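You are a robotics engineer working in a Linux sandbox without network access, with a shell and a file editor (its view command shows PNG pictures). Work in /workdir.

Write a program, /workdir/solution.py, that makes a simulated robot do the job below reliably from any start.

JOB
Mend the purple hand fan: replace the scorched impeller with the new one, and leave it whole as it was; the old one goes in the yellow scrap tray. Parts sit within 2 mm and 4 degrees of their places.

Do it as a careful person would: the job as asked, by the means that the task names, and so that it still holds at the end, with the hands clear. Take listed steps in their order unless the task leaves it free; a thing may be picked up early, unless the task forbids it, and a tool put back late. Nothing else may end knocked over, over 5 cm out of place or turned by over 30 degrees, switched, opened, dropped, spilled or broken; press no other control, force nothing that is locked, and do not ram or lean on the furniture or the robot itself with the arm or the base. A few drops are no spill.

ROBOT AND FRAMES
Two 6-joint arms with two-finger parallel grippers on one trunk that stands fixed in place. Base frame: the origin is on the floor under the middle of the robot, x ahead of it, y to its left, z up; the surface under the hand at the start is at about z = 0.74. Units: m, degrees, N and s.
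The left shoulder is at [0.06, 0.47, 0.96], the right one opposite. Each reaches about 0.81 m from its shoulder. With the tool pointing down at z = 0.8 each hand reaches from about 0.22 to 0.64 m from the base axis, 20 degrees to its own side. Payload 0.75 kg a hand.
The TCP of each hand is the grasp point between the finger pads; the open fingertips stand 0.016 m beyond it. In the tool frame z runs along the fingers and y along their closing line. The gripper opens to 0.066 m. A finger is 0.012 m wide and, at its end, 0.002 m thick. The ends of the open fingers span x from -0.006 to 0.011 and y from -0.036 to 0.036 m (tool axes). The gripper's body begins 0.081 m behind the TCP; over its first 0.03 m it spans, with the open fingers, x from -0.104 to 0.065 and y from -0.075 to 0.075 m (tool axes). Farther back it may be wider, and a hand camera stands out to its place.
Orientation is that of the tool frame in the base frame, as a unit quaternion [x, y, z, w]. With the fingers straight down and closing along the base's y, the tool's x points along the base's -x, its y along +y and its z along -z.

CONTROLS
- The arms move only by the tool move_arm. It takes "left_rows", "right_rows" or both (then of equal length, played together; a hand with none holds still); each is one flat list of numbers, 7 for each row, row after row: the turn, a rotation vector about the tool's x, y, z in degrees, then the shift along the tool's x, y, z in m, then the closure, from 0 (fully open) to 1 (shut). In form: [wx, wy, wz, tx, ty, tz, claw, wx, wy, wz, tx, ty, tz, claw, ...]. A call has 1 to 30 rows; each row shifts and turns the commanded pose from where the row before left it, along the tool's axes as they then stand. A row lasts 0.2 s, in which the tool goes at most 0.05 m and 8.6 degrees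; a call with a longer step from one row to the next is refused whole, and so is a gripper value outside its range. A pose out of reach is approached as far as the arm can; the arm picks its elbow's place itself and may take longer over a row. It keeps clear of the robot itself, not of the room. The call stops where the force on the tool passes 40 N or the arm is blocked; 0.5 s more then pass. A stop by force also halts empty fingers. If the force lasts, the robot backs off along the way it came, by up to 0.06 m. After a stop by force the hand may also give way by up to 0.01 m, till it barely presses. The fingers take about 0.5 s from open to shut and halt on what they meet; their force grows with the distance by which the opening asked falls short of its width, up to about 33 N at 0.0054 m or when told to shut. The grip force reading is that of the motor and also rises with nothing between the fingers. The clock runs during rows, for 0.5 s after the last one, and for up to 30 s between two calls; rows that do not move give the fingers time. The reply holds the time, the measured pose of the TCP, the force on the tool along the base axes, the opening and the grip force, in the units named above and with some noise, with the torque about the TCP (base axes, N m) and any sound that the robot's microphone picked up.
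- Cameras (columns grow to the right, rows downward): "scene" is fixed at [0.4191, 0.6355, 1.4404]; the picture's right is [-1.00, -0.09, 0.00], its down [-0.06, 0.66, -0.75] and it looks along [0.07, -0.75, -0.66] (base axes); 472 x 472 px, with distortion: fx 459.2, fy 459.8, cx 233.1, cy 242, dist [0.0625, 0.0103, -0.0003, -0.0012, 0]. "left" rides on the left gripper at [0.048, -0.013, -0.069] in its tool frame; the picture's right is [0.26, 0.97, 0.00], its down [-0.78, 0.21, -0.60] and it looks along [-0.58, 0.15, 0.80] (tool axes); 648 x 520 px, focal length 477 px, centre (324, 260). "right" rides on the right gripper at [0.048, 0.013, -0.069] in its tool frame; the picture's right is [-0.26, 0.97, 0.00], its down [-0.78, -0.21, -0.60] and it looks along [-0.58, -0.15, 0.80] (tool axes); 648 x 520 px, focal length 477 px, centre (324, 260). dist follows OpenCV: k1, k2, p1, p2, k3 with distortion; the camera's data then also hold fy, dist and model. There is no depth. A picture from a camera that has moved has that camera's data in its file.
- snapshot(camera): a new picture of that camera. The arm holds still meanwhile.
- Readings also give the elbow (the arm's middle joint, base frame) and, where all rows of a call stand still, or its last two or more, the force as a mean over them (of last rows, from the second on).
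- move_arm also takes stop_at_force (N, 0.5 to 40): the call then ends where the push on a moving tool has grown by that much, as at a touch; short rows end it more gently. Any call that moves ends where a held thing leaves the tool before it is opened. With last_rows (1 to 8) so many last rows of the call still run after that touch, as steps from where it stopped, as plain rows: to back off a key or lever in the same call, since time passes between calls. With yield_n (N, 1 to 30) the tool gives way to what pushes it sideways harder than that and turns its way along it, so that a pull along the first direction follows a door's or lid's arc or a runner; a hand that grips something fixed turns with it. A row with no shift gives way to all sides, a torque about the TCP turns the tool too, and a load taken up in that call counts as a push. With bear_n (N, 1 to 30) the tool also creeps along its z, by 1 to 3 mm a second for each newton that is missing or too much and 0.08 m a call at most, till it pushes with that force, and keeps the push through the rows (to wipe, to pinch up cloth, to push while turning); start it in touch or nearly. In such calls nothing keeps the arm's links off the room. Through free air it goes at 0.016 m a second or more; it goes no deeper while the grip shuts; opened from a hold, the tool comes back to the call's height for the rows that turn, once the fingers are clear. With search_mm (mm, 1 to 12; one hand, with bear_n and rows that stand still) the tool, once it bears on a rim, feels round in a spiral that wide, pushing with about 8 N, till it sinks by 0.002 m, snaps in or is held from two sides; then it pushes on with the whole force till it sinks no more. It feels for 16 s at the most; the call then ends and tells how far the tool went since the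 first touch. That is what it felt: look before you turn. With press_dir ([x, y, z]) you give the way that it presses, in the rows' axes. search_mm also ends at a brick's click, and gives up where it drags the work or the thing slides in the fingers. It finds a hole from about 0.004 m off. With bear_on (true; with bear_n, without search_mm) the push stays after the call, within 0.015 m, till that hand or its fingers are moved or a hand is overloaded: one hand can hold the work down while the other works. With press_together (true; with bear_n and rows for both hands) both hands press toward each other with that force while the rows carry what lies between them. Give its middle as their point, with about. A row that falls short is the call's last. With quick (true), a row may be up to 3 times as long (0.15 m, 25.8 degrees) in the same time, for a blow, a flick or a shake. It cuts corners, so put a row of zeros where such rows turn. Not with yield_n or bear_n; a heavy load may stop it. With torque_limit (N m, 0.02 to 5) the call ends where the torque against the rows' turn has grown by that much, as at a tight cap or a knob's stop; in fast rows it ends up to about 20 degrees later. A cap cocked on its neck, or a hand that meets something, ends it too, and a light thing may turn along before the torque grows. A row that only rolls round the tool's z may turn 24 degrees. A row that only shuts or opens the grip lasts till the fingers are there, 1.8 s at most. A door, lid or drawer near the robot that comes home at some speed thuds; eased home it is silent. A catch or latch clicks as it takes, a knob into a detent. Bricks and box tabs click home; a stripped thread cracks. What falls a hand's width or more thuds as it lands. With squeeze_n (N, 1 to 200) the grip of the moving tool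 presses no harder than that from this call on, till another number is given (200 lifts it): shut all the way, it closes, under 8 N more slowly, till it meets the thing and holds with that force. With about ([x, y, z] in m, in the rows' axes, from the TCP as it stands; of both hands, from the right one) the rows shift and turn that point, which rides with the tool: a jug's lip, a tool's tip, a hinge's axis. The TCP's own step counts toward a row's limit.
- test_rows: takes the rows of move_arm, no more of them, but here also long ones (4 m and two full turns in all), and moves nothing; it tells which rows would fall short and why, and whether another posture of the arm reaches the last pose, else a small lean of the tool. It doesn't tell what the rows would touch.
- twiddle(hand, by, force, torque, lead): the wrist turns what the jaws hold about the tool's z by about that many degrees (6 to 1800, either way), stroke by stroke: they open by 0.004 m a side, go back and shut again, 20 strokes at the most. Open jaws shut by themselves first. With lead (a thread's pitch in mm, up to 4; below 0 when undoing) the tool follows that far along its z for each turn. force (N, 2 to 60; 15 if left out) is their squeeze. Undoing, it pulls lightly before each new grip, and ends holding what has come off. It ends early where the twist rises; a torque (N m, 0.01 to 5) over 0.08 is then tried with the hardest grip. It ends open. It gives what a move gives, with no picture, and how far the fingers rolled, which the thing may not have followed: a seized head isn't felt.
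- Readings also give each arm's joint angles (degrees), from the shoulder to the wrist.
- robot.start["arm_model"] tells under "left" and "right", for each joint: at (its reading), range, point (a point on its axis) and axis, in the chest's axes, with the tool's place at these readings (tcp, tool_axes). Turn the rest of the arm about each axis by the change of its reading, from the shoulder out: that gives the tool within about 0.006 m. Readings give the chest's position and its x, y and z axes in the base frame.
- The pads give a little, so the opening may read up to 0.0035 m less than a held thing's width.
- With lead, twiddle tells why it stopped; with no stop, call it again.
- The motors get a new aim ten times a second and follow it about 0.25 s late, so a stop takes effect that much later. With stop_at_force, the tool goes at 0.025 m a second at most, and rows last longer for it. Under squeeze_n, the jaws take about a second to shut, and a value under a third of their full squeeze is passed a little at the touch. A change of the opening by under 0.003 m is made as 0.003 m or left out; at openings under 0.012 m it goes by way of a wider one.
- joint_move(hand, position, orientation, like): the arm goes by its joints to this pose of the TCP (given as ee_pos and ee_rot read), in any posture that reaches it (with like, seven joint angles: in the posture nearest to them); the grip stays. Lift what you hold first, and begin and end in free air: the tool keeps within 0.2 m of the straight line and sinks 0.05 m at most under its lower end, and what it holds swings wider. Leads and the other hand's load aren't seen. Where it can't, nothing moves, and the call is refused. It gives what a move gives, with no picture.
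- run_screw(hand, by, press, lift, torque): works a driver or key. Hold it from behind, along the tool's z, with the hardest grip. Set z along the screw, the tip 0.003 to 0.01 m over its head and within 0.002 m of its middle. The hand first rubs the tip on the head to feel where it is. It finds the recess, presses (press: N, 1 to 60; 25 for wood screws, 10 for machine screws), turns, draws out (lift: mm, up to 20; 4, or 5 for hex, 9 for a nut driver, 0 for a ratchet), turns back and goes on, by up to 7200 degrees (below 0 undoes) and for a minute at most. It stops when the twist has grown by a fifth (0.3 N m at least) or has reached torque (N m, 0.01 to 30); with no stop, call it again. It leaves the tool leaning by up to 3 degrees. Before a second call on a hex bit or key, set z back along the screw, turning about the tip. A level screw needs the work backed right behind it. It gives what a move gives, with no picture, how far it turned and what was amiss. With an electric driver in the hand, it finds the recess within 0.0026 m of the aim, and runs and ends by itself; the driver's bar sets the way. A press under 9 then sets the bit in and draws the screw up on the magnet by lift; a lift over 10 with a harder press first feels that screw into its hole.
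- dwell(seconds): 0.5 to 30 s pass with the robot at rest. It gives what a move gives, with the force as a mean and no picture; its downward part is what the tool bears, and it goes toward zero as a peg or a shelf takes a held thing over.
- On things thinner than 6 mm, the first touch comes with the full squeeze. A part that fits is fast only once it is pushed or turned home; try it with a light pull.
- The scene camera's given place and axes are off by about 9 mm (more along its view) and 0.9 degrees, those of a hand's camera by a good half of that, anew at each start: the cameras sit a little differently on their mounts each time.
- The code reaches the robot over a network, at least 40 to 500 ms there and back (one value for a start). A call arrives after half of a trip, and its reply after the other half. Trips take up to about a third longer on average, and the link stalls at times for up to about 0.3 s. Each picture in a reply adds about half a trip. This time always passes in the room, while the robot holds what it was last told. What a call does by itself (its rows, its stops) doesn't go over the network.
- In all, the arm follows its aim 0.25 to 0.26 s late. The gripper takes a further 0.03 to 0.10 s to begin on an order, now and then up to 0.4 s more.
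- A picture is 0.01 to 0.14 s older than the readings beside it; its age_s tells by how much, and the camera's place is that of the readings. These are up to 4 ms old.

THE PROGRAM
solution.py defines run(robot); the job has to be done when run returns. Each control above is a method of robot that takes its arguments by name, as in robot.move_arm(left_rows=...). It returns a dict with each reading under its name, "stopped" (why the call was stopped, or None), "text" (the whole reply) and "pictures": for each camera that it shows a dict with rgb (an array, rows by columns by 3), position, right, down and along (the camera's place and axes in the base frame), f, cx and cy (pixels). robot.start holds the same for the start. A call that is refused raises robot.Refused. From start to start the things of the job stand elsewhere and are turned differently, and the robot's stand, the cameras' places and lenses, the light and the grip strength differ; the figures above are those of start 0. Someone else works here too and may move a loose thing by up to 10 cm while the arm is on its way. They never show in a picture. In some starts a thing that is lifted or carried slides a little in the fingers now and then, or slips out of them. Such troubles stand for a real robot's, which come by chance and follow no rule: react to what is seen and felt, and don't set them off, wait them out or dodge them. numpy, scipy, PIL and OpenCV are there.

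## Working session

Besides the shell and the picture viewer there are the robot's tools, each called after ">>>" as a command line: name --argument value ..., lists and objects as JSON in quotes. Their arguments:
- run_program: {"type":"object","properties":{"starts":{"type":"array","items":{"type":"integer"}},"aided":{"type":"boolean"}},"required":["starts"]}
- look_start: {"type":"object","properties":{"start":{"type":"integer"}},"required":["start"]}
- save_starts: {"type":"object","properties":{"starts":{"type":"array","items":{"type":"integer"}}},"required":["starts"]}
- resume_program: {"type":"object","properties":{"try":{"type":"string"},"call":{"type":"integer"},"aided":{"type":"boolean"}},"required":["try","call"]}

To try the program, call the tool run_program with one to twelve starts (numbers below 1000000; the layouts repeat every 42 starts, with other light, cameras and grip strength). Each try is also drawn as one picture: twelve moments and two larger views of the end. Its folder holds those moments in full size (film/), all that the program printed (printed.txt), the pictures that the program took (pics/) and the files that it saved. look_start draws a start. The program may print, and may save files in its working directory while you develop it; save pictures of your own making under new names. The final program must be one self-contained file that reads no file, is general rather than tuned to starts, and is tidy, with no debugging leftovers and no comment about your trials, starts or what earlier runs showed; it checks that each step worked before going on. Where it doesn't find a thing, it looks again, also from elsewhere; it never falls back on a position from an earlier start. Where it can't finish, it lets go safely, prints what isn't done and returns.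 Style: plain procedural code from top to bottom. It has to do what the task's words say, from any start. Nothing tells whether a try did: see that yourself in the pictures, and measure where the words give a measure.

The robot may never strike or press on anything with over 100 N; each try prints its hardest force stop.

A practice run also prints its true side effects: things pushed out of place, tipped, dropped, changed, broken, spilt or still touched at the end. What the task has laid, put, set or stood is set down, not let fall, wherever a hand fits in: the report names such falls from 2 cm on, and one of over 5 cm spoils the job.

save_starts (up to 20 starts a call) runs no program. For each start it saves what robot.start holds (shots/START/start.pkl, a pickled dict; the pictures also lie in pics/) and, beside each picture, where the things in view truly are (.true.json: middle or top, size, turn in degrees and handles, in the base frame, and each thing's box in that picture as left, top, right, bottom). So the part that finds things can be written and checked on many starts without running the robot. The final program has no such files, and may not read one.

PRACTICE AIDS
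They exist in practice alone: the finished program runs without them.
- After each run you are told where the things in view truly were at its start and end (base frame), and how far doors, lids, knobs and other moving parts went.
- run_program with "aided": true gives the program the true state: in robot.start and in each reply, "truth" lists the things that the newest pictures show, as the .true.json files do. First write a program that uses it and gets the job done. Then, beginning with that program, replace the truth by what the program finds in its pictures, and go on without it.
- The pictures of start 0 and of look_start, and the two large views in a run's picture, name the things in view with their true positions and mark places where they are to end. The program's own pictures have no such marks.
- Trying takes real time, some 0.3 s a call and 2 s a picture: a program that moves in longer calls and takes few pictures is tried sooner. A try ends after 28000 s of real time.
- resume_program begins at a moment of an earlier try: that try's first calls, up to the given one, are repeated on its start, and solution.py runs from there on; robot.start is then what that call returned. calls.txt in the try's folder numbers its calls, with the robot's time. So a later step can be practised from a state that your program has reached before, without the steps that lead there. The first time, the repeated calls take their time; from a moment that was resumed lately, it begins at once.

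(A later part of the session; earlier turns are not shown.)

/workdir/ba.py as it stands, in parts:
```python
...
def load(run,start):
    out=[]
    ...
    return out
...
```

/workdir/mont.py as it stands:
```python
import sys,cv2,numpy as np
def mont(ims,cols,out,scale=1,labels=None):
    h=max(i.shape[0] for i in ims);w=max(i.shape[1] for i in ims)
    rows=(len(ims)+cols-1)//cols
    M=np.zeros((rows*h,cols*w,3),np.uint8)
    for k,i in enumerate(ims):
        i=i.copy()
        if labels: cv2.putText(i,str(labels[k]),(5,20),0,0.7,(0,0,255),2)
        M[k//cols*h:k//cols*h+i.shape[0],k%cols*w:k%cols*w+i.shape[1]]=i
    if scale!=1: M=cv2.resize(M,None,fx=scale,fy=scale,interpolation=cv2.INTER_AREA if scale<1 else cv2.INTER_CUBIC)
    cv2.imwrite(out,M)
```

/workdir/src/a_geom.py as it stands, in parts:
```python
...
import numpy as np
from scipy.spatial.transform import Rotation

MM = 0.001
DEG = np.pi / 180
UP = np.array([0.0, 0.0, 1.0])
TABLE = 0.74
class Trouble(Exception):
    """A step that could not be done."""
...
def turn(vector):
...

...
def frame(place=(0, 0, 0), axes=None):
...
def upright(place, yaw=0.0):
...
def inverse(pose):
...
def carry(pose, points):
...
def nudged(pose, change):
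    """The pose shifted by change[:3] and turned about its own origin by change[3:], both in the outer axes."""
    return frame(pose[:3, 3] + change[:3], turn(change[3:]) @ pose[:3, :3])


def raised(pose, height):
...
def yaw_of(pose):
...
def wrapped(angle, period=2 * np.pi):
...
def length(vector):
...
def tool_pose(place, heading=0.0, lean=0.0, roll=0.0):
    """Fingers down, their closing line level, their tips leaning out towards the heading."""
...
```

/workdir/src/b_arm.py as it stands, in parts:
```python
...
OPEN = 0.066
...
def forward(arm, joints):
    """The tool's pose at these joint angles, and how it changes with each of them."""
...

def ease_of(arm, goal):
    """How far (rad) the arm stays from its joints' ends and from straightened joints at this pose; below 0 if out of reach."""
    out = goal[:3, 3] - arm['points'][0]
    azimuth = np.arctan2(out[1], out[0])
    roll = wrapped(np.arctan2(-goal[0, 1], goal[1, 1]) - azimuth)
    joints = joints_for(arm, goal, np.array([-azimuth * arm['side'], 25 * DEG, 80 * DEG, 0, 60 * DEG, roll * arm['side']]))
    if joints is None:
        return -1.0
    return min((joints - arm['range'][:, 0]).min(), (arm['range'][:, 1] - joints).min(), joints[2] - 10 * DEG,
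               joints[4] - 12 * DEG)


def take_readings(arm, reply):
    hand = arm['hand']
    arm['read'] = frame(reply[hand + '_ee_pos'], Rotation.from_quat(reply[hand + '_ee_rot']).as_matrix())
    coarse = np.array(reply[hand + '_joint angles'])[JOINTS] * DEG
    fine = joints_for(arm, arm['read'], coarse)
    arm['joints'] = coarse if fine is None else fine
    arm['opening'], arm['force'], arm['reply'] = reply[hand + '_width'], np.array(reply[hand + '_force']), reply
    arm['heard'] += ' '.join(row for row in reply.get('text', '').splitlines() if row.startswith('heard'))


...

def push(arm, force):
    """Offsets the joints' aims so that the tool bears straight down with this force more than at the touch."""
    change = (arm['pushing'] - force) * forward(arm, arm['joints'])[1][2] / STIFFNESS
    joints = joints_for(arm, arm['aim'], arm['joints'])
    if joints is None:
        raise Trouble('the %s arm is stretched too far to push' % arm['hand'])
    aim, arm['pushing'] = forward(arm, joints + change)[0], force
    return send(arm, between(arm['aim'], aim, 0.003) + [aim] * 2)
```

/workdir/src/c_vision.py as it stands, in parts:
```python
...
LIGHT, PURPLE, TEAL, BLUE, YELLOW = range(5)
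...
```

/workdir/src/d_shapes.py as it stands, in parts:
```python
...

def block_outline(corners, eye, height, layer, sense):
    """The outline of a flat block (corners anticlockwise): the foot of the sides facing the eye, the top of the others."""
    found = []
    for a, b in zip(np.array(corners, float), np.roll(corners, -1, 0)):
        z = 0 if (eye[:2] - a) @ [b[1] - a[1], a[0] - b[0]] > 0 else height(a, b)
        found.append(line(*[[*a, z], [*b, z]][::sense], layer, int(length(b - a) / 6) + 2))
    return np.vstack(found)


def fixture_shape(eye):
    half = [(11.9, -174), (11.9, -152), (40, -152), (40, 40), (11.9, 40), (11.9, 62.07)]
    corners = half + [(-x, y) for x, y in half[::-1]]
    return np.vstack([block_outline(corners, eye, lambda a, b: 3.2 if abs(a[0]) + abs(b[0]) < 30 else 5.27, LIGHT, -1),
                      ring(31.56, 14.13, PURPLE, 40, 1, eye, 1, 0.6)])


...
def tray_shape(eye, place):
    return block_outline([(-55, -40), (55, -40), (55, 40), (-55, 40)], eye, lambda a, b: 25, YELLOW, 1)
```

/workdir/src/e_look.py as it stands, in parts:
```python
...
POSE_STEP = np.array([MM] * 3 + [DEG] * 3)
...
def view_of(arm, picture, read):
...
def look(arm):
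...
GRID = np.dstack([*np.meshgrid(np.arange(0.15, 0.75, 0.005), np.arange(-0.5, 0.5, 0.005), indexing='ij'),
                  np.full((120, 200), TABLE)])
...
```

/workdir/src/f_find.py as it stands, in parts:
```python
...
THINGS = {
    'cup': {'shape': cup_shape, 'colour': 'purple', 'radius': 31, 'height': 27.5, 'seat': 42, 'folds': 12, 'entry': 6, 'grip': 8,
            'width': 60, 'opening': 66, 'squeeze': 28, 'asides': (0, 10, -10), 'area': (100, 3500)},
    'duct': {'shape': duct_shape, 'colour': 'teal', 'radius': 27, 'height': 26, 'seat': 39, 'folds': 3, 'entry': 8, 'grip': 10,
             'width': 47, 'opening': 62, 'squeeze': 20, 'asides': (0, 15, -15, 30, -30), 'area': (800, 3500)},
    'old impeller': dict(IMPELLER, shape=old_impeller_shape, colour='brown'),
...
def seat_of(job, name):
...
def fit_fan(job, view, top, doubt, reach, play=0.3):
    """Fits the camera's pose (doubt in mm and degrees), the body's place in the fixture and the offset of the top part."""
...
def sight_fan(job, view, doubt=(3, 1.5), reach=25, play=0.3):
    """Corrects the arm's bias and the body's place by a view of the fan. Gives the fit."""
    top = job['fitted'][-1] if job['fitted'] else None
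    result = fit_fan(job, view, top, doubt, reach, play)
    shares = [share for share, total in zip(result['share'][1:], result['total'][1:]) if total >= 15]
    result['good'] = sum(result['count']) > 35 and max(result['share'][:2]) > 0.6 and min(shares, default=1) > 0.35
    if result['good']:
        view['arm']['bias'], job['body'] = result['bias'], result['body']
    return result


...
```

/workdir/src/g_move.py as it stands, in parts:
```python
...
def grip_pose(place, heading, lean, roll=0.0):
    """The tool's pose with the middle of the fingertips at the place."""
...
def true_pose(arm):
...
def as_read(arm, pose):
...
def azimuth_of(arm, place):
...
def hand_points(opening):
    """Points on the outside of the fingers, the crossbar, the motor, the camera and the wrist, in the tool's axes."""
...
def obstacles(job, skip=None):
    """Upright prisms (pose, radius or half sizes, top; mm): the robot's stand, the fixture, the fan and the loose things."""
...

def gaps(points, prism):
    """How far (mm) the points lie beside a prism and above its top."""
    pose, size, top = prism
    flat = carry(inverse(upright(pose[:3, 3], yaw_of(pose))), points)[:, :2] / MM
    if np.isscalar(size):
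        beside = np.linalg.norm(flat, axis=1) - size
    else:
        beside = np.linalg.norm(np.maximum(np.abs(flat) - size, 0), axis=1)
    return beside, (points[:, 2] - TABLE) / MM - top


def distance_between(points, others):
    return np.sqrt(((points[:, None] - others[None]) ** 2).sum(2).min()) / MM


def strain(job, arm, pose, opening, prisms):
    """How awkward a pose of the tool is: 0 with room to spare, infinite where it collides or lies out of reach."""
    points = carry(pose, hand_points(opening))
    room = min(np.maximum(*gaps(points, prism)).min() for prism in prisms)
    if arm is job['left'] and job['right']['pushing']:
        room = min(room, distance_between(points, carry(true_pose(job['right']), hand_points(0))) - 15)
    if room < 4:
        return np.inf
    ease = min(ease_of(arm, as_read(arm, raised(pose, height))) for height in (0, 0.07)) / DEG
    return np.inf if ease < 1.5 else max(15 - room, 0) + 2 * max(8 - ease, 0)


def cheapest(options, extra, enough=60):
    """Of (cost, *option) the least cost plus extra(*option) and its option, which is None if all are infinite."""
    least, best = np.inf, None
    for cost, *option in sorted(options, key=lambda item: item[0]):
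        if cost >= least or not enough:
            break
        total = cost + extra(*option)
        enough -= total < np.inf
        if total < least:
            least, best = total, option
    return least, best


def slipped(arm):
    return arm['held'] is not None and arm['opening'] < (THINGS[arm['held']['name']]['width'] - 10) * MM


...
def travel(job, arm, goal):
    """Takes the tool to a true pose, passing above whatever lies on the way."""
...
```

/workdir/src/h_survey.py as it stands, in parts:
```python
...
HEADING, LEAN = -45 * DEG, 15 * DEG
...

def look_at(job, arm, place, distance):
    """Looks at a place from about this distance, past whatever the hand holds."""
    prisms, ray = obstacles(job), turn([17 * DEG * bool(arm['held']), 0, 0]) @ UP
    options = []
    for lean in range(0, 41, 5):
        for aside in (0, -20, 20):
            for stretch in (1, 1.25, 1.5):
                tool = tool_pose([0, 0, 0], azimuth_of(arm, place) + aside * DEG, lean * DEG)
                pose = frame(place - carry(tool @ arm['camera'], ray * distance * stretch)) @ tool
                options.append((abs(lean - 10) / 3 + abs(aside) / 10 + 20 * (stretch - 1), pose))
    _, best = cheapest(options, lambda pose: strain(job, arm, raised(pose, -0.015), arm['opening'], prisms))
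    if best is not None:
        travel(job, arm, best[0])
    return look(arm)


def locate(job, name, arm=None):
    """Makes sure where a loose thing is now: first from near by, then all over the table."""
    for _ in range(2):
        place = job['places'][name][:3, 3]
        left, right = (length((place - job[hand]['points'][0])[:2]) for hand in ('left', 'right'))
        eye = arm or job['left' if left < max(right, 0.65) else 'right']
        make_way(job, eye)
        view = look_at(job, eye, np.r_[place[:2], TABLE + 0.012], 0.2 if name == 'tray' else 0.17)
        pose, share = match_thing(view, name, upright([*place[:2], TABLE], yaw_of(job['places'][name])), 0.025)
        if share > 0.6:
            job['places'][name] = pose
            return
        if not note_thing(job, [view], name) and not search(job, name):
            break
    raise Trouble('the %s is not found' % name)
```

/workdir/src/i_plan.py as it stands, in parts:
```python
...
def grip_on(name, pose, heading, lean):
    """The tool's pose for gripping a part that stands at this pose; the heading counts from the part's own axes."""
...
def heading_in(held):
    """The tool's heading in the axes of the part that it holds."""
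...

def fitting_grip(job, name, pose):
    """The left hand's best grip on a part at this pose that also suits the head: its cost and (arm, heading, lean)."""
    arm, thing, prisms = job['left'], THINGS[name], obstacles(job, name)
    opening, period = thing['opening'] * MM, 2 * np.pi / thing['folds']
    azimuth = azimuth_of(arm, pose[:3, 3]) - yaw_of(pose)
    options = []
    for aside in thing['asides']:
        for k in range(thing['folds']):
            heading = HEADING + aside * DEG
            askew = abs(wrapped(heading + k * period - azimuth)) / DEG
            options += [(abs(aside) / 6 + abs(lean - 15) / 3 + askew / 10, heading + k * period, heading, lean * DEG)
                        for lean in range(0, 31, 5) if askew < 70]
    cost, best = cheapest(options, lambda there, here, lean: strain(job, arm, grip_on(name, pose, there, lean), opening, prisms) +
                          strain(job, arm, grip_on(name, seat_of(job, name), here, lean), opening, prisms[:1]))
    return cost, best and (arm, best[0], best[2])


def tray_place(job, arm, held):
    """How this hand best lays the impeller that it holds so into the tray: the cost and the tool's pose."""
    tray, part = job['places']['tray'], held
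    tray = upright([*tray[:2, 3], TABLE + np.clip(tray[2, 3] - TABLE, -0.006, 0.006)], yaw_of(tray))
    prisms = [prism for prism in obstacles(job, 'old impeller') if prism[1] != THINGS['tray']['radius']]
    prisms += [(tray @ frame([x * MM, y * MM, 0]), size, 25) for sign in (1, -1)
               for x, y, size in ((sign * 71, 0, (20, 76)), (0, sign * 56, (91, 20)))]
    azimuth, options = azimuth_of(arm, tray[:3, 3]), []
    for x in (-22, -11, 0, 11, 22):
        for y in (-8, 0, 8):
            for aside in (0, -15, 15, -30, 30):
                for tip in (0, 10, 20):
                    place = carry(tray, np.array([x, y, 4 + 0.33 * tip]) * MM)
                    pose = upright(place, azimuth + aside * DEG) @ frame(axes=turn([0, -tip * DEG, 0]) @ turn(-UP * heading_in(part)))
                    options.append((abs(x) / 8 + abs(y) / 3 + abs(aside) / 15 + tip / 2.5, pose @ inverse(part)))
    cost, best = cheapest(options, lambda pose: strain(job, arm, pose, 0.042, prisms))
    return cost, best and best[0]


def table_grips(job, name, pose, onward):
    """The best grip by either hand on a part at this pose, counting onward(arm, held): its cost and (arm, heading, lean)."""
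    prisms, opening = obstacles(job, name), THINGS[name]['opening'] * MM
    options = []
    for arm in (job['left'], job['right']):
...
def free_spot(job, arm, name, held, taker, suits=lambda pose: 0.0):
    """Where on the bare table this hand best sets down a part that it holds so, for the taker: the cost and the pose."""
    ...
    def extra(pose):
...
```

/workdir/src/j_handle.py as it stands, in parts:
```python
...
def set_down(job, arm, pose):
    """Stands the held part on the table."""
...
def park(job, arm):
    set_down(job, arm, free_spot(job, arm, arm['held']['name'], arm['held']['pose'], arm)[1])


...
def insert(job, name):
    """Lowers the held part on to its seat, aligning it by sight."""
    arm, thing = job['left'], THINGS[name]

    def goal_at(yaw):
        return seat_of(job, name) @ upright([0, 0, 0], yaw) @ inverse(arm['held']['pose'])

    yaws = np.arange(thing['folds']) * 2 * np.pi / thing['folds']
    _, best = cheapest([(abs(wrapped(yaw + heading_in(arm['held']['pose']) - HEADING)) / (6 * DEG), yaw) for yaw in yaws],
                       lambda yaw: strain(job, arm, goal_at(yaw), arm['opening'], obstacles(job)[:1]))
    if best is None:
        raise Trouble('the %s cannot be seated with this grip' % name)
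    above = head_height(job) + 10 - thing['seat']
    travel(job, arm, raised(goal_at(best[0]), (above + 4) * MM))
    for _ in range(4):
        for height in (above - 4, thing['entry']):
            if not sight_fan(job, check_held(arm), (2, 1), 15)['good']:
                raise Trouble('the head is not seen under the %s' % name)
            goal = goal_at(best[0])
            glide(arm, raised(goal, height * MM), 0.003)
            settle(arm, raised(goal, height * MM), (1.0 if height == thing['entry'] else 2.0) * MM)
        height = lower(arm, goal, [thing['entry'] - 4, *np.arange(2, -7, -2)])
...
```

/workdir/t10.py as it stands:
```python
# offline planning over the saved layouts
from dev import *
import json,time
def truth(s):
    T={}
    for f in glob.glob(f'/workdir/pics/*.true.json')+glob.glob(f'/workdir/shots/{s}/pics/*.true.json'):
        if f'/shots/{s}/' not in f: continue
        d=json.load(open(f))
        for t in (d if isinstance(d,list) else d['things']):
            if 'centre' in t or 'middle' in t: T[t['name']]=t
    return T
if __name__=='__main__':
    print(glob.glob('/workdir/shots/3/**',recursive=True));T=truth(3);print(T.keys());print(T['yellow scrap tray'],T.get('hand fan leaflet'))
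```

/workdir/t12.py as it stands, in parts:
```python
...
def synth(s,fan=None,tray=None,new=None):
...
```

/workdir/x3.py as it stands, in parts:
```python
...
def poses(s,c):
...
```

```bash
cd /workdir; grep -h -E 'sight_fan|anchor' runs/016_start[46]/notes.txt | cut -c1-100 | grep -v '^      ' ; grep -h -E 'set_down|match_thing s1[0-9]' runs/016_start[46]/notes.txt; cat > t13.py <<'E'
from t12 import *
job=synth(6)
job['right']['bias']=POSE_STEP*[0,0,0,0,0,0]
name='old impeller'
for xy in ((350,20),(330,0),(300,-60),(380,-30),(330,200),(520,150)):
    t=time.time();r=table_grips(job,name,upright([xy[0]*MM,xy[1]*MM,TABLE]),lambda arm,held:tray_place(job,arm,held)[0]);print(xy,r[0],r[1] and (r[1][0]['hand'],r[1][1]/DEG,r[1][2]/DEG),time.time()-t)
E
timeout 300 python3 t13.py
```

```text
  * anchor_fixture 
    = sight_fan True bias [  7.9 -16.7  -0.6   3.1  -0.7  -2.7] body [-0.6  0.2  0. ] off [-0.1 -0.1
    = sight_fan True bias [  8.  -19.2  -1.9   3.1  -0.   -3.1] body [-0.5  0.5  0.1] off [-0.   0. 
    = sight_fan True bias [  9.5 -17.8  -1.6   3.2  -0.2  -3.6] body [-0.6  0.2  0. ] off [-0.  -0. 
  = anchor_fixture [504.1  90.7   0. ] y-0.5 t0.0
  = sight_fan True bias [-4.  -1.5  3.4  1.6 -0.1  0.8] body [-0.4  0.   0. ] off [-0.  -0.  -0.  -0
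    = sight_fan False bias [-1.3 -3.1 -3.4  3.2 -0.  -2.7] body [-0.5 -0.3 -0.1] off [ 0.1  0.2 -0. 
    = sight_fan True bias [-1.8 -3.3 -2.9  3.1 -0.1 -2.7] body [-0.5 -0.7 -0.1] off [-0.1  0.  -0.  
    = sight_fan True bias [-1.7 -3.4 -2.8  3.2  0.1 -2.8] body [-0.8 -0.3 -0.1] off [0. 0. 0. 0. 0. 
  * anchor_fixture 
    = sight_fan True bias [22.9  4.3  0.6 -1.3  2.6  1. ] body [-0.5  0.1 -0. ] off [-0.1  0.   0.  
    = sight_fan True bias [23.   3.6 -0.2 -1.9  2.3  1.1] body [-0.5  0.4  0. ] off [-0.   0.   0.  
    = sight_fan True bias [22.7  4.5  0.1 -1.4  2.5  1.6] body [-0.5  0.1  0. ] off [ 0.   0.1  0.  
  = anchor_fixture [456.8 140.3   0. ] y-0.1 t0.0
  = sight_fan True bias [-1.  -4.5 -1.4  0.6  0.3 -1.8] body [-0.6  0.1  0. ] off [ 0.1 -0.  -0.   0
    = sight_fan True bias [ 1.7  1.   0.4 -1.4  1.9  2. ] body [-0.7  0.3 -0. ] off [ 0.  0.  0. -0.
    = sight_fan True bias [ 1.8  0.9  0.5 -1.3  2.   2.1] body [-0.6  0.3 -0.1] off [-0.1  0.  -0.  
    = sight_fan True bias [ 1.8  1.3  0.5 -1.3  2.2  2.1] body [-0.8  0.5 -0.1] off [0. 0. 0. 0. 0. 
  * set_down  left 
    = match_thing s14 cup [391.6  99.5  -0.7] y-3.2 t0.6 0.95
  * set_down  left 
    = match_thing s19 duct [436.2 188.4   0.2] y8.5 t1.0 0.87
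  * set_down  left 
  * set_down  left 
    = match_thing s13 cup [541.9 235.9   0.1] y18.3 t0.5 0.95
  * set_down  left 
    = match_thing s18 duct [347.5 173.9   0.8] y-1.2 t0.6 0.87
  * set_down  left 
(350, 20) 21.48779107405138 ('right', np.float64(59.37273560878253), np.float64(14.999999999999998)) 3.1900813579559326
(330, 0) 21.48779107405133 ('right', np.float64(60.114842386046284), np.float64(14.999999999999998)) 3.3286588191986084
(300, -60) 21.48779107405138 ('right', np.float64(59.646344039267895), np.float64(14.999999999999998)) 3.4643914699554443
(380, -30) 21.487791074051252 ('right', np.float64(53.964110595411974), np.float64(14.999999999999998)) 2.742877721786499
(330, 200) 27.559325493871455 ('left', np.float64(-84.9893916350938), np.float64(20.0)) 6.479413270950317
(520, 150) 32.140966436290086 ('left', np.float64(5.181349048077098), np.float64(14.999999999999998)) 4.077173948287964
```

```bash
cd /workdir; cat > t14.py <<'E'
from t12 import *
old=ease_of
def ease2(arm, poses):
    shoulder, elbow, wrist = arm['points'][[1, 2, 4]]
    upper, fore = length(elbow - shoulder), length(wrist - elbow)
    out = poses[:, :3] @ inverse(arm['tool']) @ np.r_[wrist, 1] - shoulder
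    flat = np.hypot(out[:, 0], out[:, 1])
    bend = np.arccos(np.clip(((out ** 2).sum(1) - upper ** 2 - fore ** 2) / (2 * upper * fore), -1, 1))
    rise = np.arctan2(out[:, 2], flat) + np.arctan2(fore * np.sin(bend), upper + fore * np.cos(bend))
    radial, sine, cosine = (poses[:, :2, 2] * out[:, :2]).sum(1) / flat, np.sin(rise - bend), np.cos(rise - bend)
    hang = np.arccos(radial * cosine + poses[:, 2, 2] * sine) * np.sign(radial * sine - poses[:, 2, 2] * cosine)
    lowest = np.arcsin((elbow - shoulder)[2] / upper) + arm['zero'][1] - arm['range'][1, 1]
    return rise-lowest,bend,hang
rng=np.random.default_rng(0)
for s in (6,3):
  job=synth(s)
  for h in('left','right'):
    arm=job[h]
    for k in range(5):
        q=np.array([rng.uniform(-60,60),rng.uniform(0,70),rng.uniform(10,100),rng.uniform(-70,70),rng.uniform(10,100),rng.uniform(-60,60)])
        p=forward(arm,q*DEG)[0];print(h,q,np.array(ease2(arm,p[None])).ravel()/DEG)
E
python3 t14.py; grep -n -A32 'insert  new' runs/016_start5/notes.txt | cut -c1-150 | sed -n 4,60p;  grep -A42 'press_home' runs/016_start5/notes.txt | cut -c1-150 | sed -n 1,42p; sed -n 563,578p runs/016_start3/notes.txt | cut -c1-150
```

```text
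left [ 16.44  18.89  13.69 -67.69  83.19  49.53] [51.05  2.34 83.2 ]
left [ 12.8   51.06  58.93  60.91  83.43 -59.67] [18.93 47.72 83.4 ]
left [ 42.89   2.35  75.67 -45.41  87.69   4.98] [67.65 64.44 87.65]
left [-24.03  29.59  12.55 -52.6   70.36  17.66] [40.43  1.36 70.31]
left [13.85 26.86 99.75 67.32 71.7  18.06] [43.14 88.54 71.66]
right [ 22.61  27.22  22.16  31.01  57.28 -22.77] [42.79 10.95 57.23]
right [ -1.7   62.26  94.06 -19.91  61.44 -21.38] [ 7.74 82.84 61.39]
right [11.32 23.65 45.25 54.64 30.44 14.78] [46.35 34.   30.41]
right [-49.92  58.29  80.84 -36.49  88.88 -52.97] [11.72 69.63 88.84]
right [-19.67  10.52  50.53  41.49  30.76 -53.76] [59.49 39.3  30.72]
left [-11.45  13.9   18.17  11.25  36.88  20.64] [56.11  6.95 36.83]
left [-36.06  65.95  42.86 -55.23  66.62  51.26] [ 4.05 31.62 66.6 ]
left [ -7.15  66.82  54.99 -10.47  65.82  59.41] [ 3.18 43.75 65.8 ]
left [53.87 32.2  78.2  -0.36 57.64 34.29] [37.8  66.97 57.6 ]
left [-10.24  51.41  74.    60.49  20.34  27.48] [18.59 62.78 20.3 ]
right [51.29 67.75 11.32 50.91 98.31 54.87] [ 2.38  0.35 98.2 ]
right [-42.15  68.08  90.09  45.13  53.2  -32.12] [ 1.91 78.85 53.17]
right [36.23 64.65 33.95  5.45 49.85 51.72] [ 5.35 22.71 49.83]
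right [-55.14  51.24  65.29 -66.03  74.73 -58.08] [18.75 54.02 74.71]
right [ 30.95  35.89  93.62 -60.75  85.72 -52.  ] [34.1  82.35 85.7 ]
227-    > l c147 t226 tip [403.5  90.9  66.5] F [ 1.2 -1.8  1.2]  w33.0   
228-    # s29 c148 new(405 95 65 y205 t1)
229-    = sight_held True in hand [ 2.7  0.2 16.3]; world [404.   90.7  66.4] y-0.7 t0.5
230-    = sight_fan True bias [ 1.7  1.2 -1.9  0.2  0.7  0.9] body [-0.4  0.3  0.1] off [0. 0. 0. 0. 0. 0.] [100  88] [14, 61]
231-    > l c149 t228 tip [403.3  93.1  56.8] F [-0.3  1.5  2.1]  w33.0   
232-    # s30 c150 new(405 97 56 y206 t0)
233-    = sight_held True in hand [ 2.7  0.2 16.3]; world [403.8  92.9  56.6] y-0.2 t0.4
234-    = sight_fan True bias [ 1.7  1.3 -2.   0.1  0.6  0.9] body [-0.4  0.3  0.1] off [0. 0. 0. 0. 0. 0.] [100  94] [16, 64]
235-    > l c151 t230 tip [402.2  93.5  52.3] F [-1.5  4.2  2.1]  w33.0   
236-    > l c152 t231 tip [404.1  91.   53.4] F [ 0.5 -1.7 -1.7]  w33.0   
237-    * lower left  
238-      > l c153 t232 tip [404.2  90.3  50.6] F [-0.5  0.7  0.9]  w33.0   
239-      > l c154 t234 tip [403.2  91.3  46.4] F [ 0.1 -0.2  2.6]  w33.0   
240-      > l c155 t236 tip [404.5  91.5  46. ] F [-1.5  1.9  4.2]  w33.0   
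241-      > l c156 t238 tip [404.6  91.2  45.7] F [-1.9  1.2 10.5]  w33.0   
242-    = lower 1.5
243-  * press_home left
244-    > l c157 t239 tip [404.6  91.2  45.5] F [-1.5  1.2 14. ]  w33.0   
245-    > l c158 t241 tip [404.3  91.1  45.3] F [-1.1  1.8 14.3]  w32.9   
246-    > l c159 t242 tip [404.3  91.1  45.2] F [ 0.6  0.8 18.5]  w32.9   
247-    > l c160 t244 tip [404.3  91.1  45.2] F [-0.1  0.2 19.2]  w32.9   
248-    > l c161 t245 tip [404.2  91.2  45.1] F [ 0.5 -0.8 22.3]  w32.9   
249-    > l c162 t247 tip [404.1  91.2  45. ] F [ 1.  -0.2 23.6]  w32.9   
250-    > l c163 t248 tip [403.7  91.4  45. ] F [ 0.1  0.5 24.1]  w32.9   
251-    > l c164 t250 tip [403.4  91.8  45. ] F [ 1.5 -1.2 28.4]  w32.9   
252-    > l c165 t254 tip [404.5  91.   45.4] F [-1.2  1.6 10.1]  w33.0   
253-  * let_go left
254-    > l c166 t255 tip [404.2  91.5  45.8] F [-3.4  3.5  1.4]  w33.0   
255-    > l c167 t256 tip [406.2  92.6  46.5] F [-0.2  0.5  1.5]  w50.0   
256-    > l c168 t258 tip [404.8  91.2  76.3] F [ 0.7 -0.6 -3.8]  w50.0   
  * press_home left
    > l c157 t239 tip [404.6  91.2  45.5] F [-1.5  1.2 14. ]  w33.0   
    > l c158 t241 tip [404.3  91.1  45.3] F [-1.1  1.8 14.3]  w32.9   
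    > l c159 t242 tip [404.3  91.1  45.2] F [ 0.6  0.8 18.5]  w32.9   
    > l c160 t244 tip [404.3  91.1  45.2] F [-0.1  0.2 19.2]  w32.9   
    > l c161 t245 tip [404.2  91.2  45.1] F [ 0.5 -0.8 22.3]  w32.9   
    > l c162 t247 tip [404.1  91.2  45. ] F [ 1.  -0.2 23.6]  w32.9   
    > l c163 t248 tip [403.7  91.4  45. ] F [ 0.1  0.5 24.1]  w32.9   
    > l c164 t250 tip [403.4  91.8  45. ] F [ 1.5 -1.2 28.4]  w32.9   
    > l c165 t254 tip [404.5  91.   45.4] F [-1.2  1.6 10.1]  w33.0   
  * let_go left
    > l c166 t255 tip [404.2  91.5  45.8] F [-3.4  3.5  1.4]  w33.0   
    > l c167 t256 tip [406.2  92.6  46.5] F [-0.2  0.5  1.5]  w50.0   
    > l c168 t258 tip [404.8  91.2  76.3] F [ 0.7 -0.6 -3.8]  w50.0   
  * press_top  new impeller
    > l c169 t261 tip [404.   88.7  79.3] F [ 0.8 -0.1 -1.9]  w0.0 {'squeeze_n': 20}  
    > l c170 t262 tip [406.2  91.8  78.9] F [ 4.2 -4.5 -3.2]  w0.0   
    > l c171 t263 tip [405.2  91.6  72.6] F [1.2 0.8 1.8]  w0.0   
    > l c172 t264 tip [402.1  91.8  68.5] F [-2.9  3.6  1.9]  w0.0   
    > l c173 t265 tip [403.7  92.2  69.4] F [-3.6  4.9  0.4]  w0.0   
    * lower left  
      > l c174 t267 tip [404.8  90.7  65.4] F [0.5 0.  2.3]  w0.0   
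      > l c175 t269 tip [404.   91.9  61.5] F [0.1 0.5 2.3]  w0.0   
      > l c176 t270 tip [404.   91.6  60.6] F [-4.1  4.8  3.3]  w0.0   
      > l c177 t272 tip [404.8  90.7  60.5] F [-1.1  1.1  7.5]  w0.0   
    = lower 2.5
    * press_home left
      > l c178 t273 tip [404.7  90.8  60.2] F [-0.4 -0.2 13. ]  w0.0   
      > l c179 t275 tip [404.1  91.7  59.6] F [-2.5  2.9 12.6]  w0.0   
      > l c180 t276 tip [404.1  91.3  59.2] F [ 2.5 -1.6 15.8]  w0.0   
      > l c181 t278 tip [404.   91.5  58.7] F [ 1.6 -1.6 17.1]  w0.0   ['heard: snap']
      > l c182 t281 tip [404.6  91.5  58.9] F [-3.6  4.4  7.6]  w0.0   
    > l c183 t283 tip [403.9  91.3  77.7] F [ 0.7  0.1 -2.9]  w0.0   
    > l c184 t284 tip [404.9  91.   79.9] F [ 0.3  0.6 -2.4]  w65.9   
  > l c185 t285 tip [404.3  91.3  76.9] F [-3.8  5.4  0.4]  w65.9   
  # s31 c186 new(405 94 44 y206 t0) fan(405 37 6 y0 t0)
  = sight_fan True bias [ 1.2  1.  -2.   0.1  0.6  0.9] body [-0.3 -0.6  0.1] off [-0.1  0.1  0.3 -0.4 -0.3 -0.6] [100  91  95] [17, 72, 79]
  = sits_well True
* put_on  duct
  * fetch  duct
    * locate  duct
      > l c187 t287 tip [257.5 137.1  71.8] F [ 2.9 -4.7 -2.9]  w65.9   
  > l c356 t463 tip [411.9 142.5  97.2] F [-0.4 -0.2 -3.9]  w59.1   
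  > r c357 t464 tip [ 273.2 -359.7  246.1] F [0.2 0.4 0.5]  w66.0   
* put_on  cup
  * set_down  left 
    > l c358 t465 tip [304.8 145.3  89.1] F [ 3.9 -3.7 -2. ]  w59.1   
    > l c359 t467 tip [297.2 146.2  40.1] F [0.1 0.4 0.7]  w59.1   
    # s78 c360 cup(296 148 31 y-8 t1)
    = sight_held True in hand [ 5.4  0.  23.8]; world [297.  146.6  32. ] y-8.4 t0.8
    * lower left  
      > l c361 t469 tip [302.1 145.6  31. ] F [-0.6  0.1  2.6]  w59.1   
      > l c362 t471 tip [299.8 146.4  22. ] F [ 1.4 -0.8  2.2]  w59.1   
      > l c363 t473 tip [301.3 144.5  17.3] F [-3.   4.2  5.5]  w58.8   
      > l c364 t475 tip [301.9 143.3  17.4] F [-2.9  5.7 14.8]  w58.8   
    = lower 9.3
    !! Trouble the cup does not come to rest on the table
* recover  cup
```

```bash
cd /workdir; grep -n -E '# s(7[5-9]|8[0-2]) ' runs/016_start3/notes.txt | cut -c1-150; sed -n 578,600p runs/016_start3/notes.txt | cut -c1-130; ./vw.py 016_start3 78 79 -c 2 -s 0.7
```

```text
544:        # s75 c346
553:      # s76 c352 cup(303 143 23 y-9 t1)
558:    # s77 c355 cup(409 145 83 y0 t1)
569:    # s78 c360 cup(296 148 31 y-8 t1)
585:    # s79 c369 cup(523 135 20 y9 t0)
600:    # s80 c380 cup(524 131 0 y10 t0)
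605:      # s81 c382
611:        # s82 c385
* recover  cup
  > l c365 t478 tip [300.9 141.   98.7] F [ 0.2 -0.4 -3.7]  w58.8   
  > r c366 t479 tip [ 273.2 -359.7  246.1] F [ 0.7 -0.2 -0.2]  w66.0   
* put_on  cup
  * set_down  left 
    > l c367 t482 tip [529.4 130.2  83.8] F [-6.4  4.6  1. ]  w58.8   
    > l c368 t483 tip [526.6 132.2  38.2] F [ 0.9 -0.1  2.6]  w58.8   
    # s79 c369 cup(523 135 20 y9 t0)
    = sight_held True in hand [ 9.3  0.  32.8]; world [525.  133.4  20.4] y9.4 t0.1
    * lower left  
      > l c370 t485 tip [526.4 128.   37. ] F [-5.2  4.9  1. ]  w58.8   
      > l c371 t487 tip [526.9 127.7  29.8] F [-0.3  0.4  1.3]  w58.8   
      > l c372 t489 tip [525.5 129.4  21.9] F [-1.3  0.8  1.4]  w58.8   
      > l c373 t490 tip [526.3 128.9  21. ] F [ 1.4 -2.6  0.6]  w58.8   
      > l c374 t491 tip [525.5 129.4  17.7] F [-1.1 -0.1  4.9]  w58.8   
      > l c375 t492 tip [526.3 129.1  17.7] F [-6.4  4.2  5.4]  w58.8   
      > l c376 t494 tip [527.5 128.5  17.5] F [-1.4  1.   7.2]  w58.8   
    = lower -0.3
    * let_go left
      > l c377 t494 tip [526.4 128.9  17.8] F [-5.4  4.3  1.9]  w58.8   
      > l c378 t496 tip [526.  129.4  17.7] F [-5.4  4.5  1.4]  w66.0   
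      > l c379 t498 tip [529.7 126.9  56.1] F [ 1.3 -0.2 -3.2]  w66.0   
    # s80 c380 cup(524 131 0 y10 t0)
```

View /workdir/v/o.png

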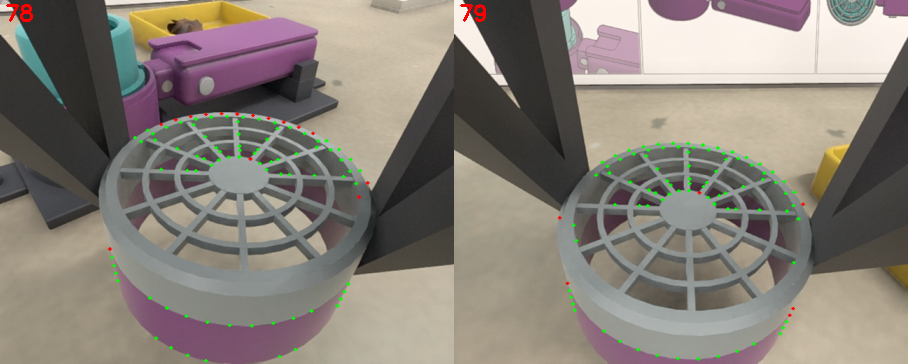

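```bash
cd /workdir; python3 - <<'E'
def sub(p,a,b,n=1):
    s=open(p).read();assert s.count(a)>=1,(p,a);open(p,'w').write(s.replace(a,b) if n==0 else s.replace(a,b,n))
def cut(p,a,b,new):
    s=open(p).read();i=s.index(a);j=s.index(b,i) if b else len(s);open(p,'w').write(s[:i]+new+s[j:])
sub('src/a_geom.py','from scipy.spatial.transform import Rotation','from scipy.spatial import cKDTree\nfrom scipy.spatial.transform import Rotation')
sub('src/a_geom.py','''    return frame(pose[:3, 3] + change[:3], turn(change[3:]) @ pose[:3, :3])
''','''    moved = np.array(pose)
    moved[..., :3, :3] = turn(change[3:]) @ moved[..., :3, :3]
    moved[..., :3, 3] += change[:3]
    return moved
''')
cut('src/b_arm.py','def ease_of','def take_readings','''def ease_of(arm, poses):
    """How far (rad) shoulder, elbow and wrist stay from their ends or from being straight; below 0 if out of reach."""
    shoulder, elbow, wrist = arm['points'][[1, 2, 4]]
    upper, fore = length(elbow - shoulder), length(wrist - elbow)
    out = poses[:, :3] @ inverse(arm['tool']) @ np.r_[wrist, 1] - shoulder
    flat = np.hypot(out[:, 0], out[:, 1])
    bend = np.arccos(np.clip(((out ** 2).sum(1) - upper ** 2 - fore ** 2) / (2 * upper * fore), -1, 1))
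    rise = np.arctan2(out[:, 2], flat) + np.arctan2(fore * np.sin(bend), upper + fore * np.cos(bend))
    lowest = np.arcsin((elbow - shoulder)[2] / upper) + arm['zero'][1] - arm['range'][1, 1]
    outward, upward = (poses[:, :2, 2] * out[:, :2]).sum(1) / flat, poses[:, 2, 2]
    sine, cosine = np.sin(rise - bend), np.cos(rise - bend)
    hang = np.arccos(np.clip(outward * cosine + upward * sine, -1, 1)) * np.sign(outward * sine - upward * cosine)
    return np.min([rise - lowest, bend - 10 * DEG, hang - 10 * DEG, arm['range'][4, 1] - hang], axis=0)


''')
sub('src/b_arm.py','\n\n\n\ndef push','\n\n\ndef push')
cut('src/g_move.py','def gaps','def slipped','''def gaps(points, prism):
    """How far (mm) the points lie beside a prism and above its top."""
    pose, size, top = prism
    flat = carry(inverse(upright(pose[:3, 3], yaw_of(pose))), points)[..., :2] / MM
    if np.isscalar(size):
        beside = np.linalg.norm(flat, axis=-1) - size
    else:
        beside = np.linalg.norm(np.maximum(np.abs(flat) - size, 0), axis=-1)
    return beside, (points[..., 2] - TABLE) / MM - top


def distance_between(points, others):
    """The least distance (mm, up to 50) of each set of points from the others."""
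    return cKDTree(others).query(points, distance_upper_bound=0.05)[0].min(-1).clip(0, 0.05) / MM


def strains(job, arm, poses, opening, prisms):
    """How awkward each pose of the tool is: 0 with room to spare, infinite where it collides or lies out of reach."""
    poses = np.reshape(poses, (-1, 4, 4))
    ease = np.min([ease_of(arm, as_read(arm, raised(poses, height))) for height in (0, 0.07)], axis=0) / DEG
    near, room = ease > 1.5, np.zeros(len(poses))
    points = hand_points(opening) @ poses[near, :3, :3].transpose(0, 2, 1) + poses[near, None, :3, 3]
    room[near] = np.min([np.maximum(*gaps(points, prism)).min(1) for prism in prisms], axis=0)
    if arm is job['left'] and job['right']['pushing']:
        room[near] = np.minimum(room[near], distance_between(points, carry(true_pose(job['right']), hand_points(0))) - 15)
    return np.where(room > 4, np.maximum(15 - room, 0) + 2 * np.maximum(8 - ease, 0), np.inf)


def ranked(job, arm, options, opening, prisms):
    """Of options (cost, pose of the tool, choice) the possible ones as (cost, choice), by their cost with the strain."""
    costs = strains(job, arm, [pose for _, pose, _ in options], opening, prisms) + [cost for cost, _, _ in options]
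    return [(costs[k], options[k][2]) for k in np.argsort(costs) if costs[k] < np.inf] + [(np.inf, None)]


def cheapest(options, extra, limit=60):
    """Of options (cost, choice) the best with extra(choice) added, trying no more than so many of them."""
    best = (np.inf, None)
    for cost, choice in sorted(options, key=lambda option: option[0])[:limit]:
        if cost < best[0] - 1:
            best = min(best, (cost + extra(choice), choice), key=lambda option: option[0])
    return best


''')
cut('src/h_survey.py','def look_at','def locate','''def look_at(job, arm, place, distance):
    """Looks at a place from about this distance, past whatever the hand holds."""
    ray, options = turn([19 * DEG * bool(arm['held']), 0, 0]) @ UP, []
    for lean in range(0, 41, 5):
        for aside in (0, -20, 20):
            for stretch in (1, 1.25, 1.5):
                tool = tool_pose([0, 0, 0], azimuth_of(arm, place) + aside * DEG, lean * DEG)
                pose = frame(place - carry(tool @ arm['camera'], ray * distance * stretch)) @ tool
                options.append((abs(lean - 10) / 3 + abs(aside) / 10 + 20 * (stretch - 1), raised(pose, -0.015), pose))
    _, pose = ranked(job, arm, options, arm['opening'], obstacles(job))[0]
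    if pose is not None:
        travel(job, arm, pose)
    return look(arm)


''')
cut('src/i_plan.py','def fitting_grip',None,'''def fitting_grip(job, name, pose):
    """The left hand's best grip on a part at this pose that also suits the head: its cost and (arm, heading, lean)."""
    arm, thing, prisms = job['left'], THINGS[name], obstacles(job, name)
    opening, period = thing['opening'] * MM, 2 * np.pi / thing['folds']
    grips = [(HEADING + aside * DEG, lean * DEG) for aside in thing['asides'] for lean in range(0, 31, 5)]
    options = [(abs(heading - HEADING) / (6 * DEG) + abs(lean - LEAN) / (3 * DEG),
                grip_on(name, seat_of(job, name), heading, lean), (heading, lean)) for heading, lean in grips]
    azimuth, choices = azimuth_of(arm, pose[:3, 3]) - yaw_of(pose), []
    for cost, (heading, lean) in ranked(job, arm, options, opening, prisms[:1])[:-1]:
        choices += [(cost + abs(wrapped(turned - azimuth)) / (10 * DEG), grip_on(name, pose, turned, lean), (arm, turned, lean))
                    for turned in heading + period * np.arange(thing['folds']) if abs(wrapped(turned - azimuth)) < 70 * DEG]
    return ranked(job, arm, choices, opening, prisms)[0]


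def tray_place(job, arm, held):
    """How this hand best lays the impeller that it holds so into the tray: the cost and the tool's pose."""
    tray = job['places']['tray']
    tray = upright([*tray[:2, 3], TABLE + np.clip(tray[2, 3] - TABLE, -0.006, 0.006)], yaw_of(tray))
    prisms = [prism for prism in obstacles(job, 'old impeller') if prism[1] != THINGS['tray']['radius']]
    prisms += [(tray @ frame([x * MM, y * MM, 0]), size, 25) for sign in (1, -1)
               for x, y, size in ((sign * 71, 0, (20, 76)), (0, sign * 56, (91, 20)))]
    azimuth, options = azimuth_of(arm, tray[:3, 3]), []
    for aside in (0, -15, 15, -30, 30):
        for tip in range(0, 31, 5):
            axes = turn(UP * (azimuth + aside * DEG)) @ turn([0, -tip * DEG, 0]) @ turn(-UP * heading_in(held))
            tool = frame(UP * (4 + 0.33 * tip) * MM, axes) @ inverse(held)
            for x in (-22, -11, 0, 11, 22):
                for y in (-8, 0, 8):
                    pose = frame(carry(tray, [x * MM, y * MM, 0])) @ tool
                    options.append((abs(x) / 8 + abs(y) / 3 + abs(aside) / 15 + tip / 2.5, pose, pose))
    return ranked(job, arm, options, 0.042, prisms)[0]


def table_grips(job, name, pose):
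    """For either hand and each lean the best grip on a part at this pose, as (cost, (arm, heading, lean))."""
    prisms, best = obstacles(job, name), {}
    for arm in (job['left'], job['right']):
        azimuth = azimuth_of(arm, pose[:3, 3]) - yaw_of(pose)
        grips = [(azimuth + aside * DEG, lean * DEG) for aside in range(-60, 61, 10) for lean in range(0, 46, 5)]
        options = [(abs(heading - azimuth) / (10 * DEG) + abs(lean - LEAN) / (3 * DEG), grip_on(name, pose, heading, lean),
                    (arm, heading, lean)) for heading, lean in grips]
        for cost, grip in ranked(job, arm, options, THINGS[name]['opening'] * MM, prisms)[:-1]:
            best.setdefault((arm['hand'], grip[2]), (cost, grip))
    return list(best.values())


def free_spots(job, arm, name, held, taker):
    """Poses on the bare table at which this hand can set down a part that it holds so for the taker, with their costs."""
    thing, prisms = THINGS[name], obstacles(job, name)
    cells = GRID[::3, ::3].reshape(-1, 3)
    bare = job['bare'][::3, ::3].ravel() - thing['radius']
    clear = np.min([gaps(cells, prism)[0] for prism in prisms], axis=0) - thing['radius']
    other = np.linalg.norm((cells - taker['points'][0])[:, :2], axis=1)
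    costs = np.linalg.norm((cells - job['fixture'][:3, 3])[:, :2], axis=1) / 0.03 + np.maximum(other - 0.58, 0) / 0.006
    costs += np.maximum(25 - bare, 0) / 2 + np.maximum(35 - clear, 0) / 2
    usable, options = (bare > 8) & (clear > 12) & (costs < 30), []
    heading, tool = heading_in(held), inverse(held)
    for cell, cost in zip(cells[usable], costs[usable]):
        for aside in (0, -25, 25):
            pose = upright(cell, azimuth_of(arm, cell) + aside * DEG - heading)
            options.append((cost + abs(aside) / 10, pose @ tool, pose))
    return ranked(job, arm, options, thing['opening'] * MM, prisms)


def holding_pose(job):
    """The right tool's pose on the handle that leaves the left hand room at the head."""
    place, options = carry(job['fixture'], np.array([0, -72, 47]) * MM), []
    working = np.vstack([carry(raised(grip_on('cup', seat_of(job, 'cup'), HEADING, LEAN), height), hand_points(OPEN))
                         for height in (0, 0.025, 0.05, 0.075)])
    for heading in range(40, 121, 10):
        for lean in range(20, 51, 5):
            for roll in (90, -90):
                pose = grip_pose(place, heading * DEG, lean * DEG, roll * DEG)
                crowded = 2 * max(45 - distance_between(carry(pose, hand_points(0)), working), 0)
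                options.append((abs(lean - 40) / 2 + abs(heading - 80) / 5 + crowded, raised(pose, 0.012), pose))
    _, pose = ranked(job, job['right'], options, 0, obstacles(job))[0]
    if pose is None:
        raise Trouble('the right hand cannot reach the handle')
    return pose
''')
sub('src/j_handle.py','''    set_down(job, arm, free_spot(job, arm, arm['held']['name'], arm['held']['pose'], arm)[1])
''','''    set_down(job, arm, free_spots(job, arm, arm['held']['name'], arm['held']['pose'], arm)[0][1])
''')
sub('src/j_handle.py','''    _, best = cheapest([(abs(wrapped(yaw + heading_in(arm['held']['pose']) - HEADING)) / (6 * DEG), yaw) for yaw in yaws],
                       lambda yaw: strain(job, arm, goal_at(yaw), arm['opening'], obstacles(job)[:1]))
''','''    options = [(abs(wrapped(yaw + heading_in(arm['held']['pose']) - HEADING)) / (6 * DEG), goal_at(yaw), yaw) for yaw in yaws]
    _, best = ranked(job, arm, options, arm['opening'], obstacles(job)[:1])[0]
''')
sub('src/j_handle.py','goal_at(best[0])','goal_at(best)',0)
sub('src/d_shapes.py','def block_outline(corners, eye, height, layer, sense):','def block_outline(corners, eye, height, layer, sense, spacing):')
sub('src/d_shapes.py','int(length(b - a) / 6) + 2','int(length(b - a) / spacing) + 2')
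sub('src/d_shapes.py','else 5.27, LIGHT, -1)','else 5.27, LIGHT, -1, 6)')
sub('src/d_shapes.py','lambda a, b: 25, YELLOW, 1)','lambda a, b: 25, YELLOW, 1, 3)')
sub('src/f_find.py',"sum(result['count']) > 35 and","sum(result['count']) > (16 if view['arm']['held'] else 35) and")
E
cat >> dev.py <<'E'
def entry(run,n):
    """job and view of a logged picture"""
    d=glob.glob('/workdir/runs/%s'%run)[0];L=pickle.load(open(d+'/log.pkl','rb'));l=L[n-1]
    arm=dict(l['arm']);job=dict(l['job']);job[l['hand']]=arm
    if 'table' not in arm: arm['table']=[x for x in L if x['hand']==l['hand'] and 'table' in x['arm']][0]['arm']['table']
    pic=dict(l['pic'],rgb=cv2.imread(d+'/s%03d.png'%n)[...,::-1])
    return job,view_of(arm,pic,arm['read']),l['truth']
E
cat > t15.py <<'E'
from dev import *
for n in (8,9):
    job,v,T=entry('016_start3',n)
    for k in range(3):
        r=fit_fan(job,v,'cup',(15,6),90 if k==0 else 0);print(n,k,r['bias']/POSE_STEP,r['share'],r['count']);v['arm']['bias']=r['bias']
E
python3 t15.py
```

```text
8 0 [-1.44  3.75 -1.77 -2.29 -3.41  3.09] [np.float64(0.4909090909090909), np.float64(0.20454545454545456), np.float64(0.9851851851851852)] [27, 9, 133]
8 1 [ 1.57  1.78 -1.21 -2.35 -3.52  4.5 ] [np.float64(0.98), np.float64(0.8181818181818182), np.float64(0.9851851851851852)] [49, 36, 133]
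8 2 [ 1.66  1.71 -1.24 -2.33 -3.51  4.51] [np.float64(0.98), np.float64(0.8181818181818182), np.float64(0.9851851851851852)] [49, 36, 133]
9 0 [ 0.22  2.71 -1.51 -2.23 -3.5   3.75] [np.float64(0.5822784810126582), np.float64(0.45454545454545453), np.float64(0.9851851851851852)] [46, 20, 133]
9 1 [ 1.77  1.87 -1.04 -2.33 -3.63  4.44] [np.float64(0.9743589743589743), np.float64(0.8636363636363636), np.float64(0.9851851851851852)] [76, 38, 133]
9 2 [ 1.8   1.87 -1.02 -2.33 -3.62  4.44] [np.float64(0.9743589743589743), np.float64(0.8636363636363636), np.float64(0.9851851851851852)] [76, 38, 133]
```

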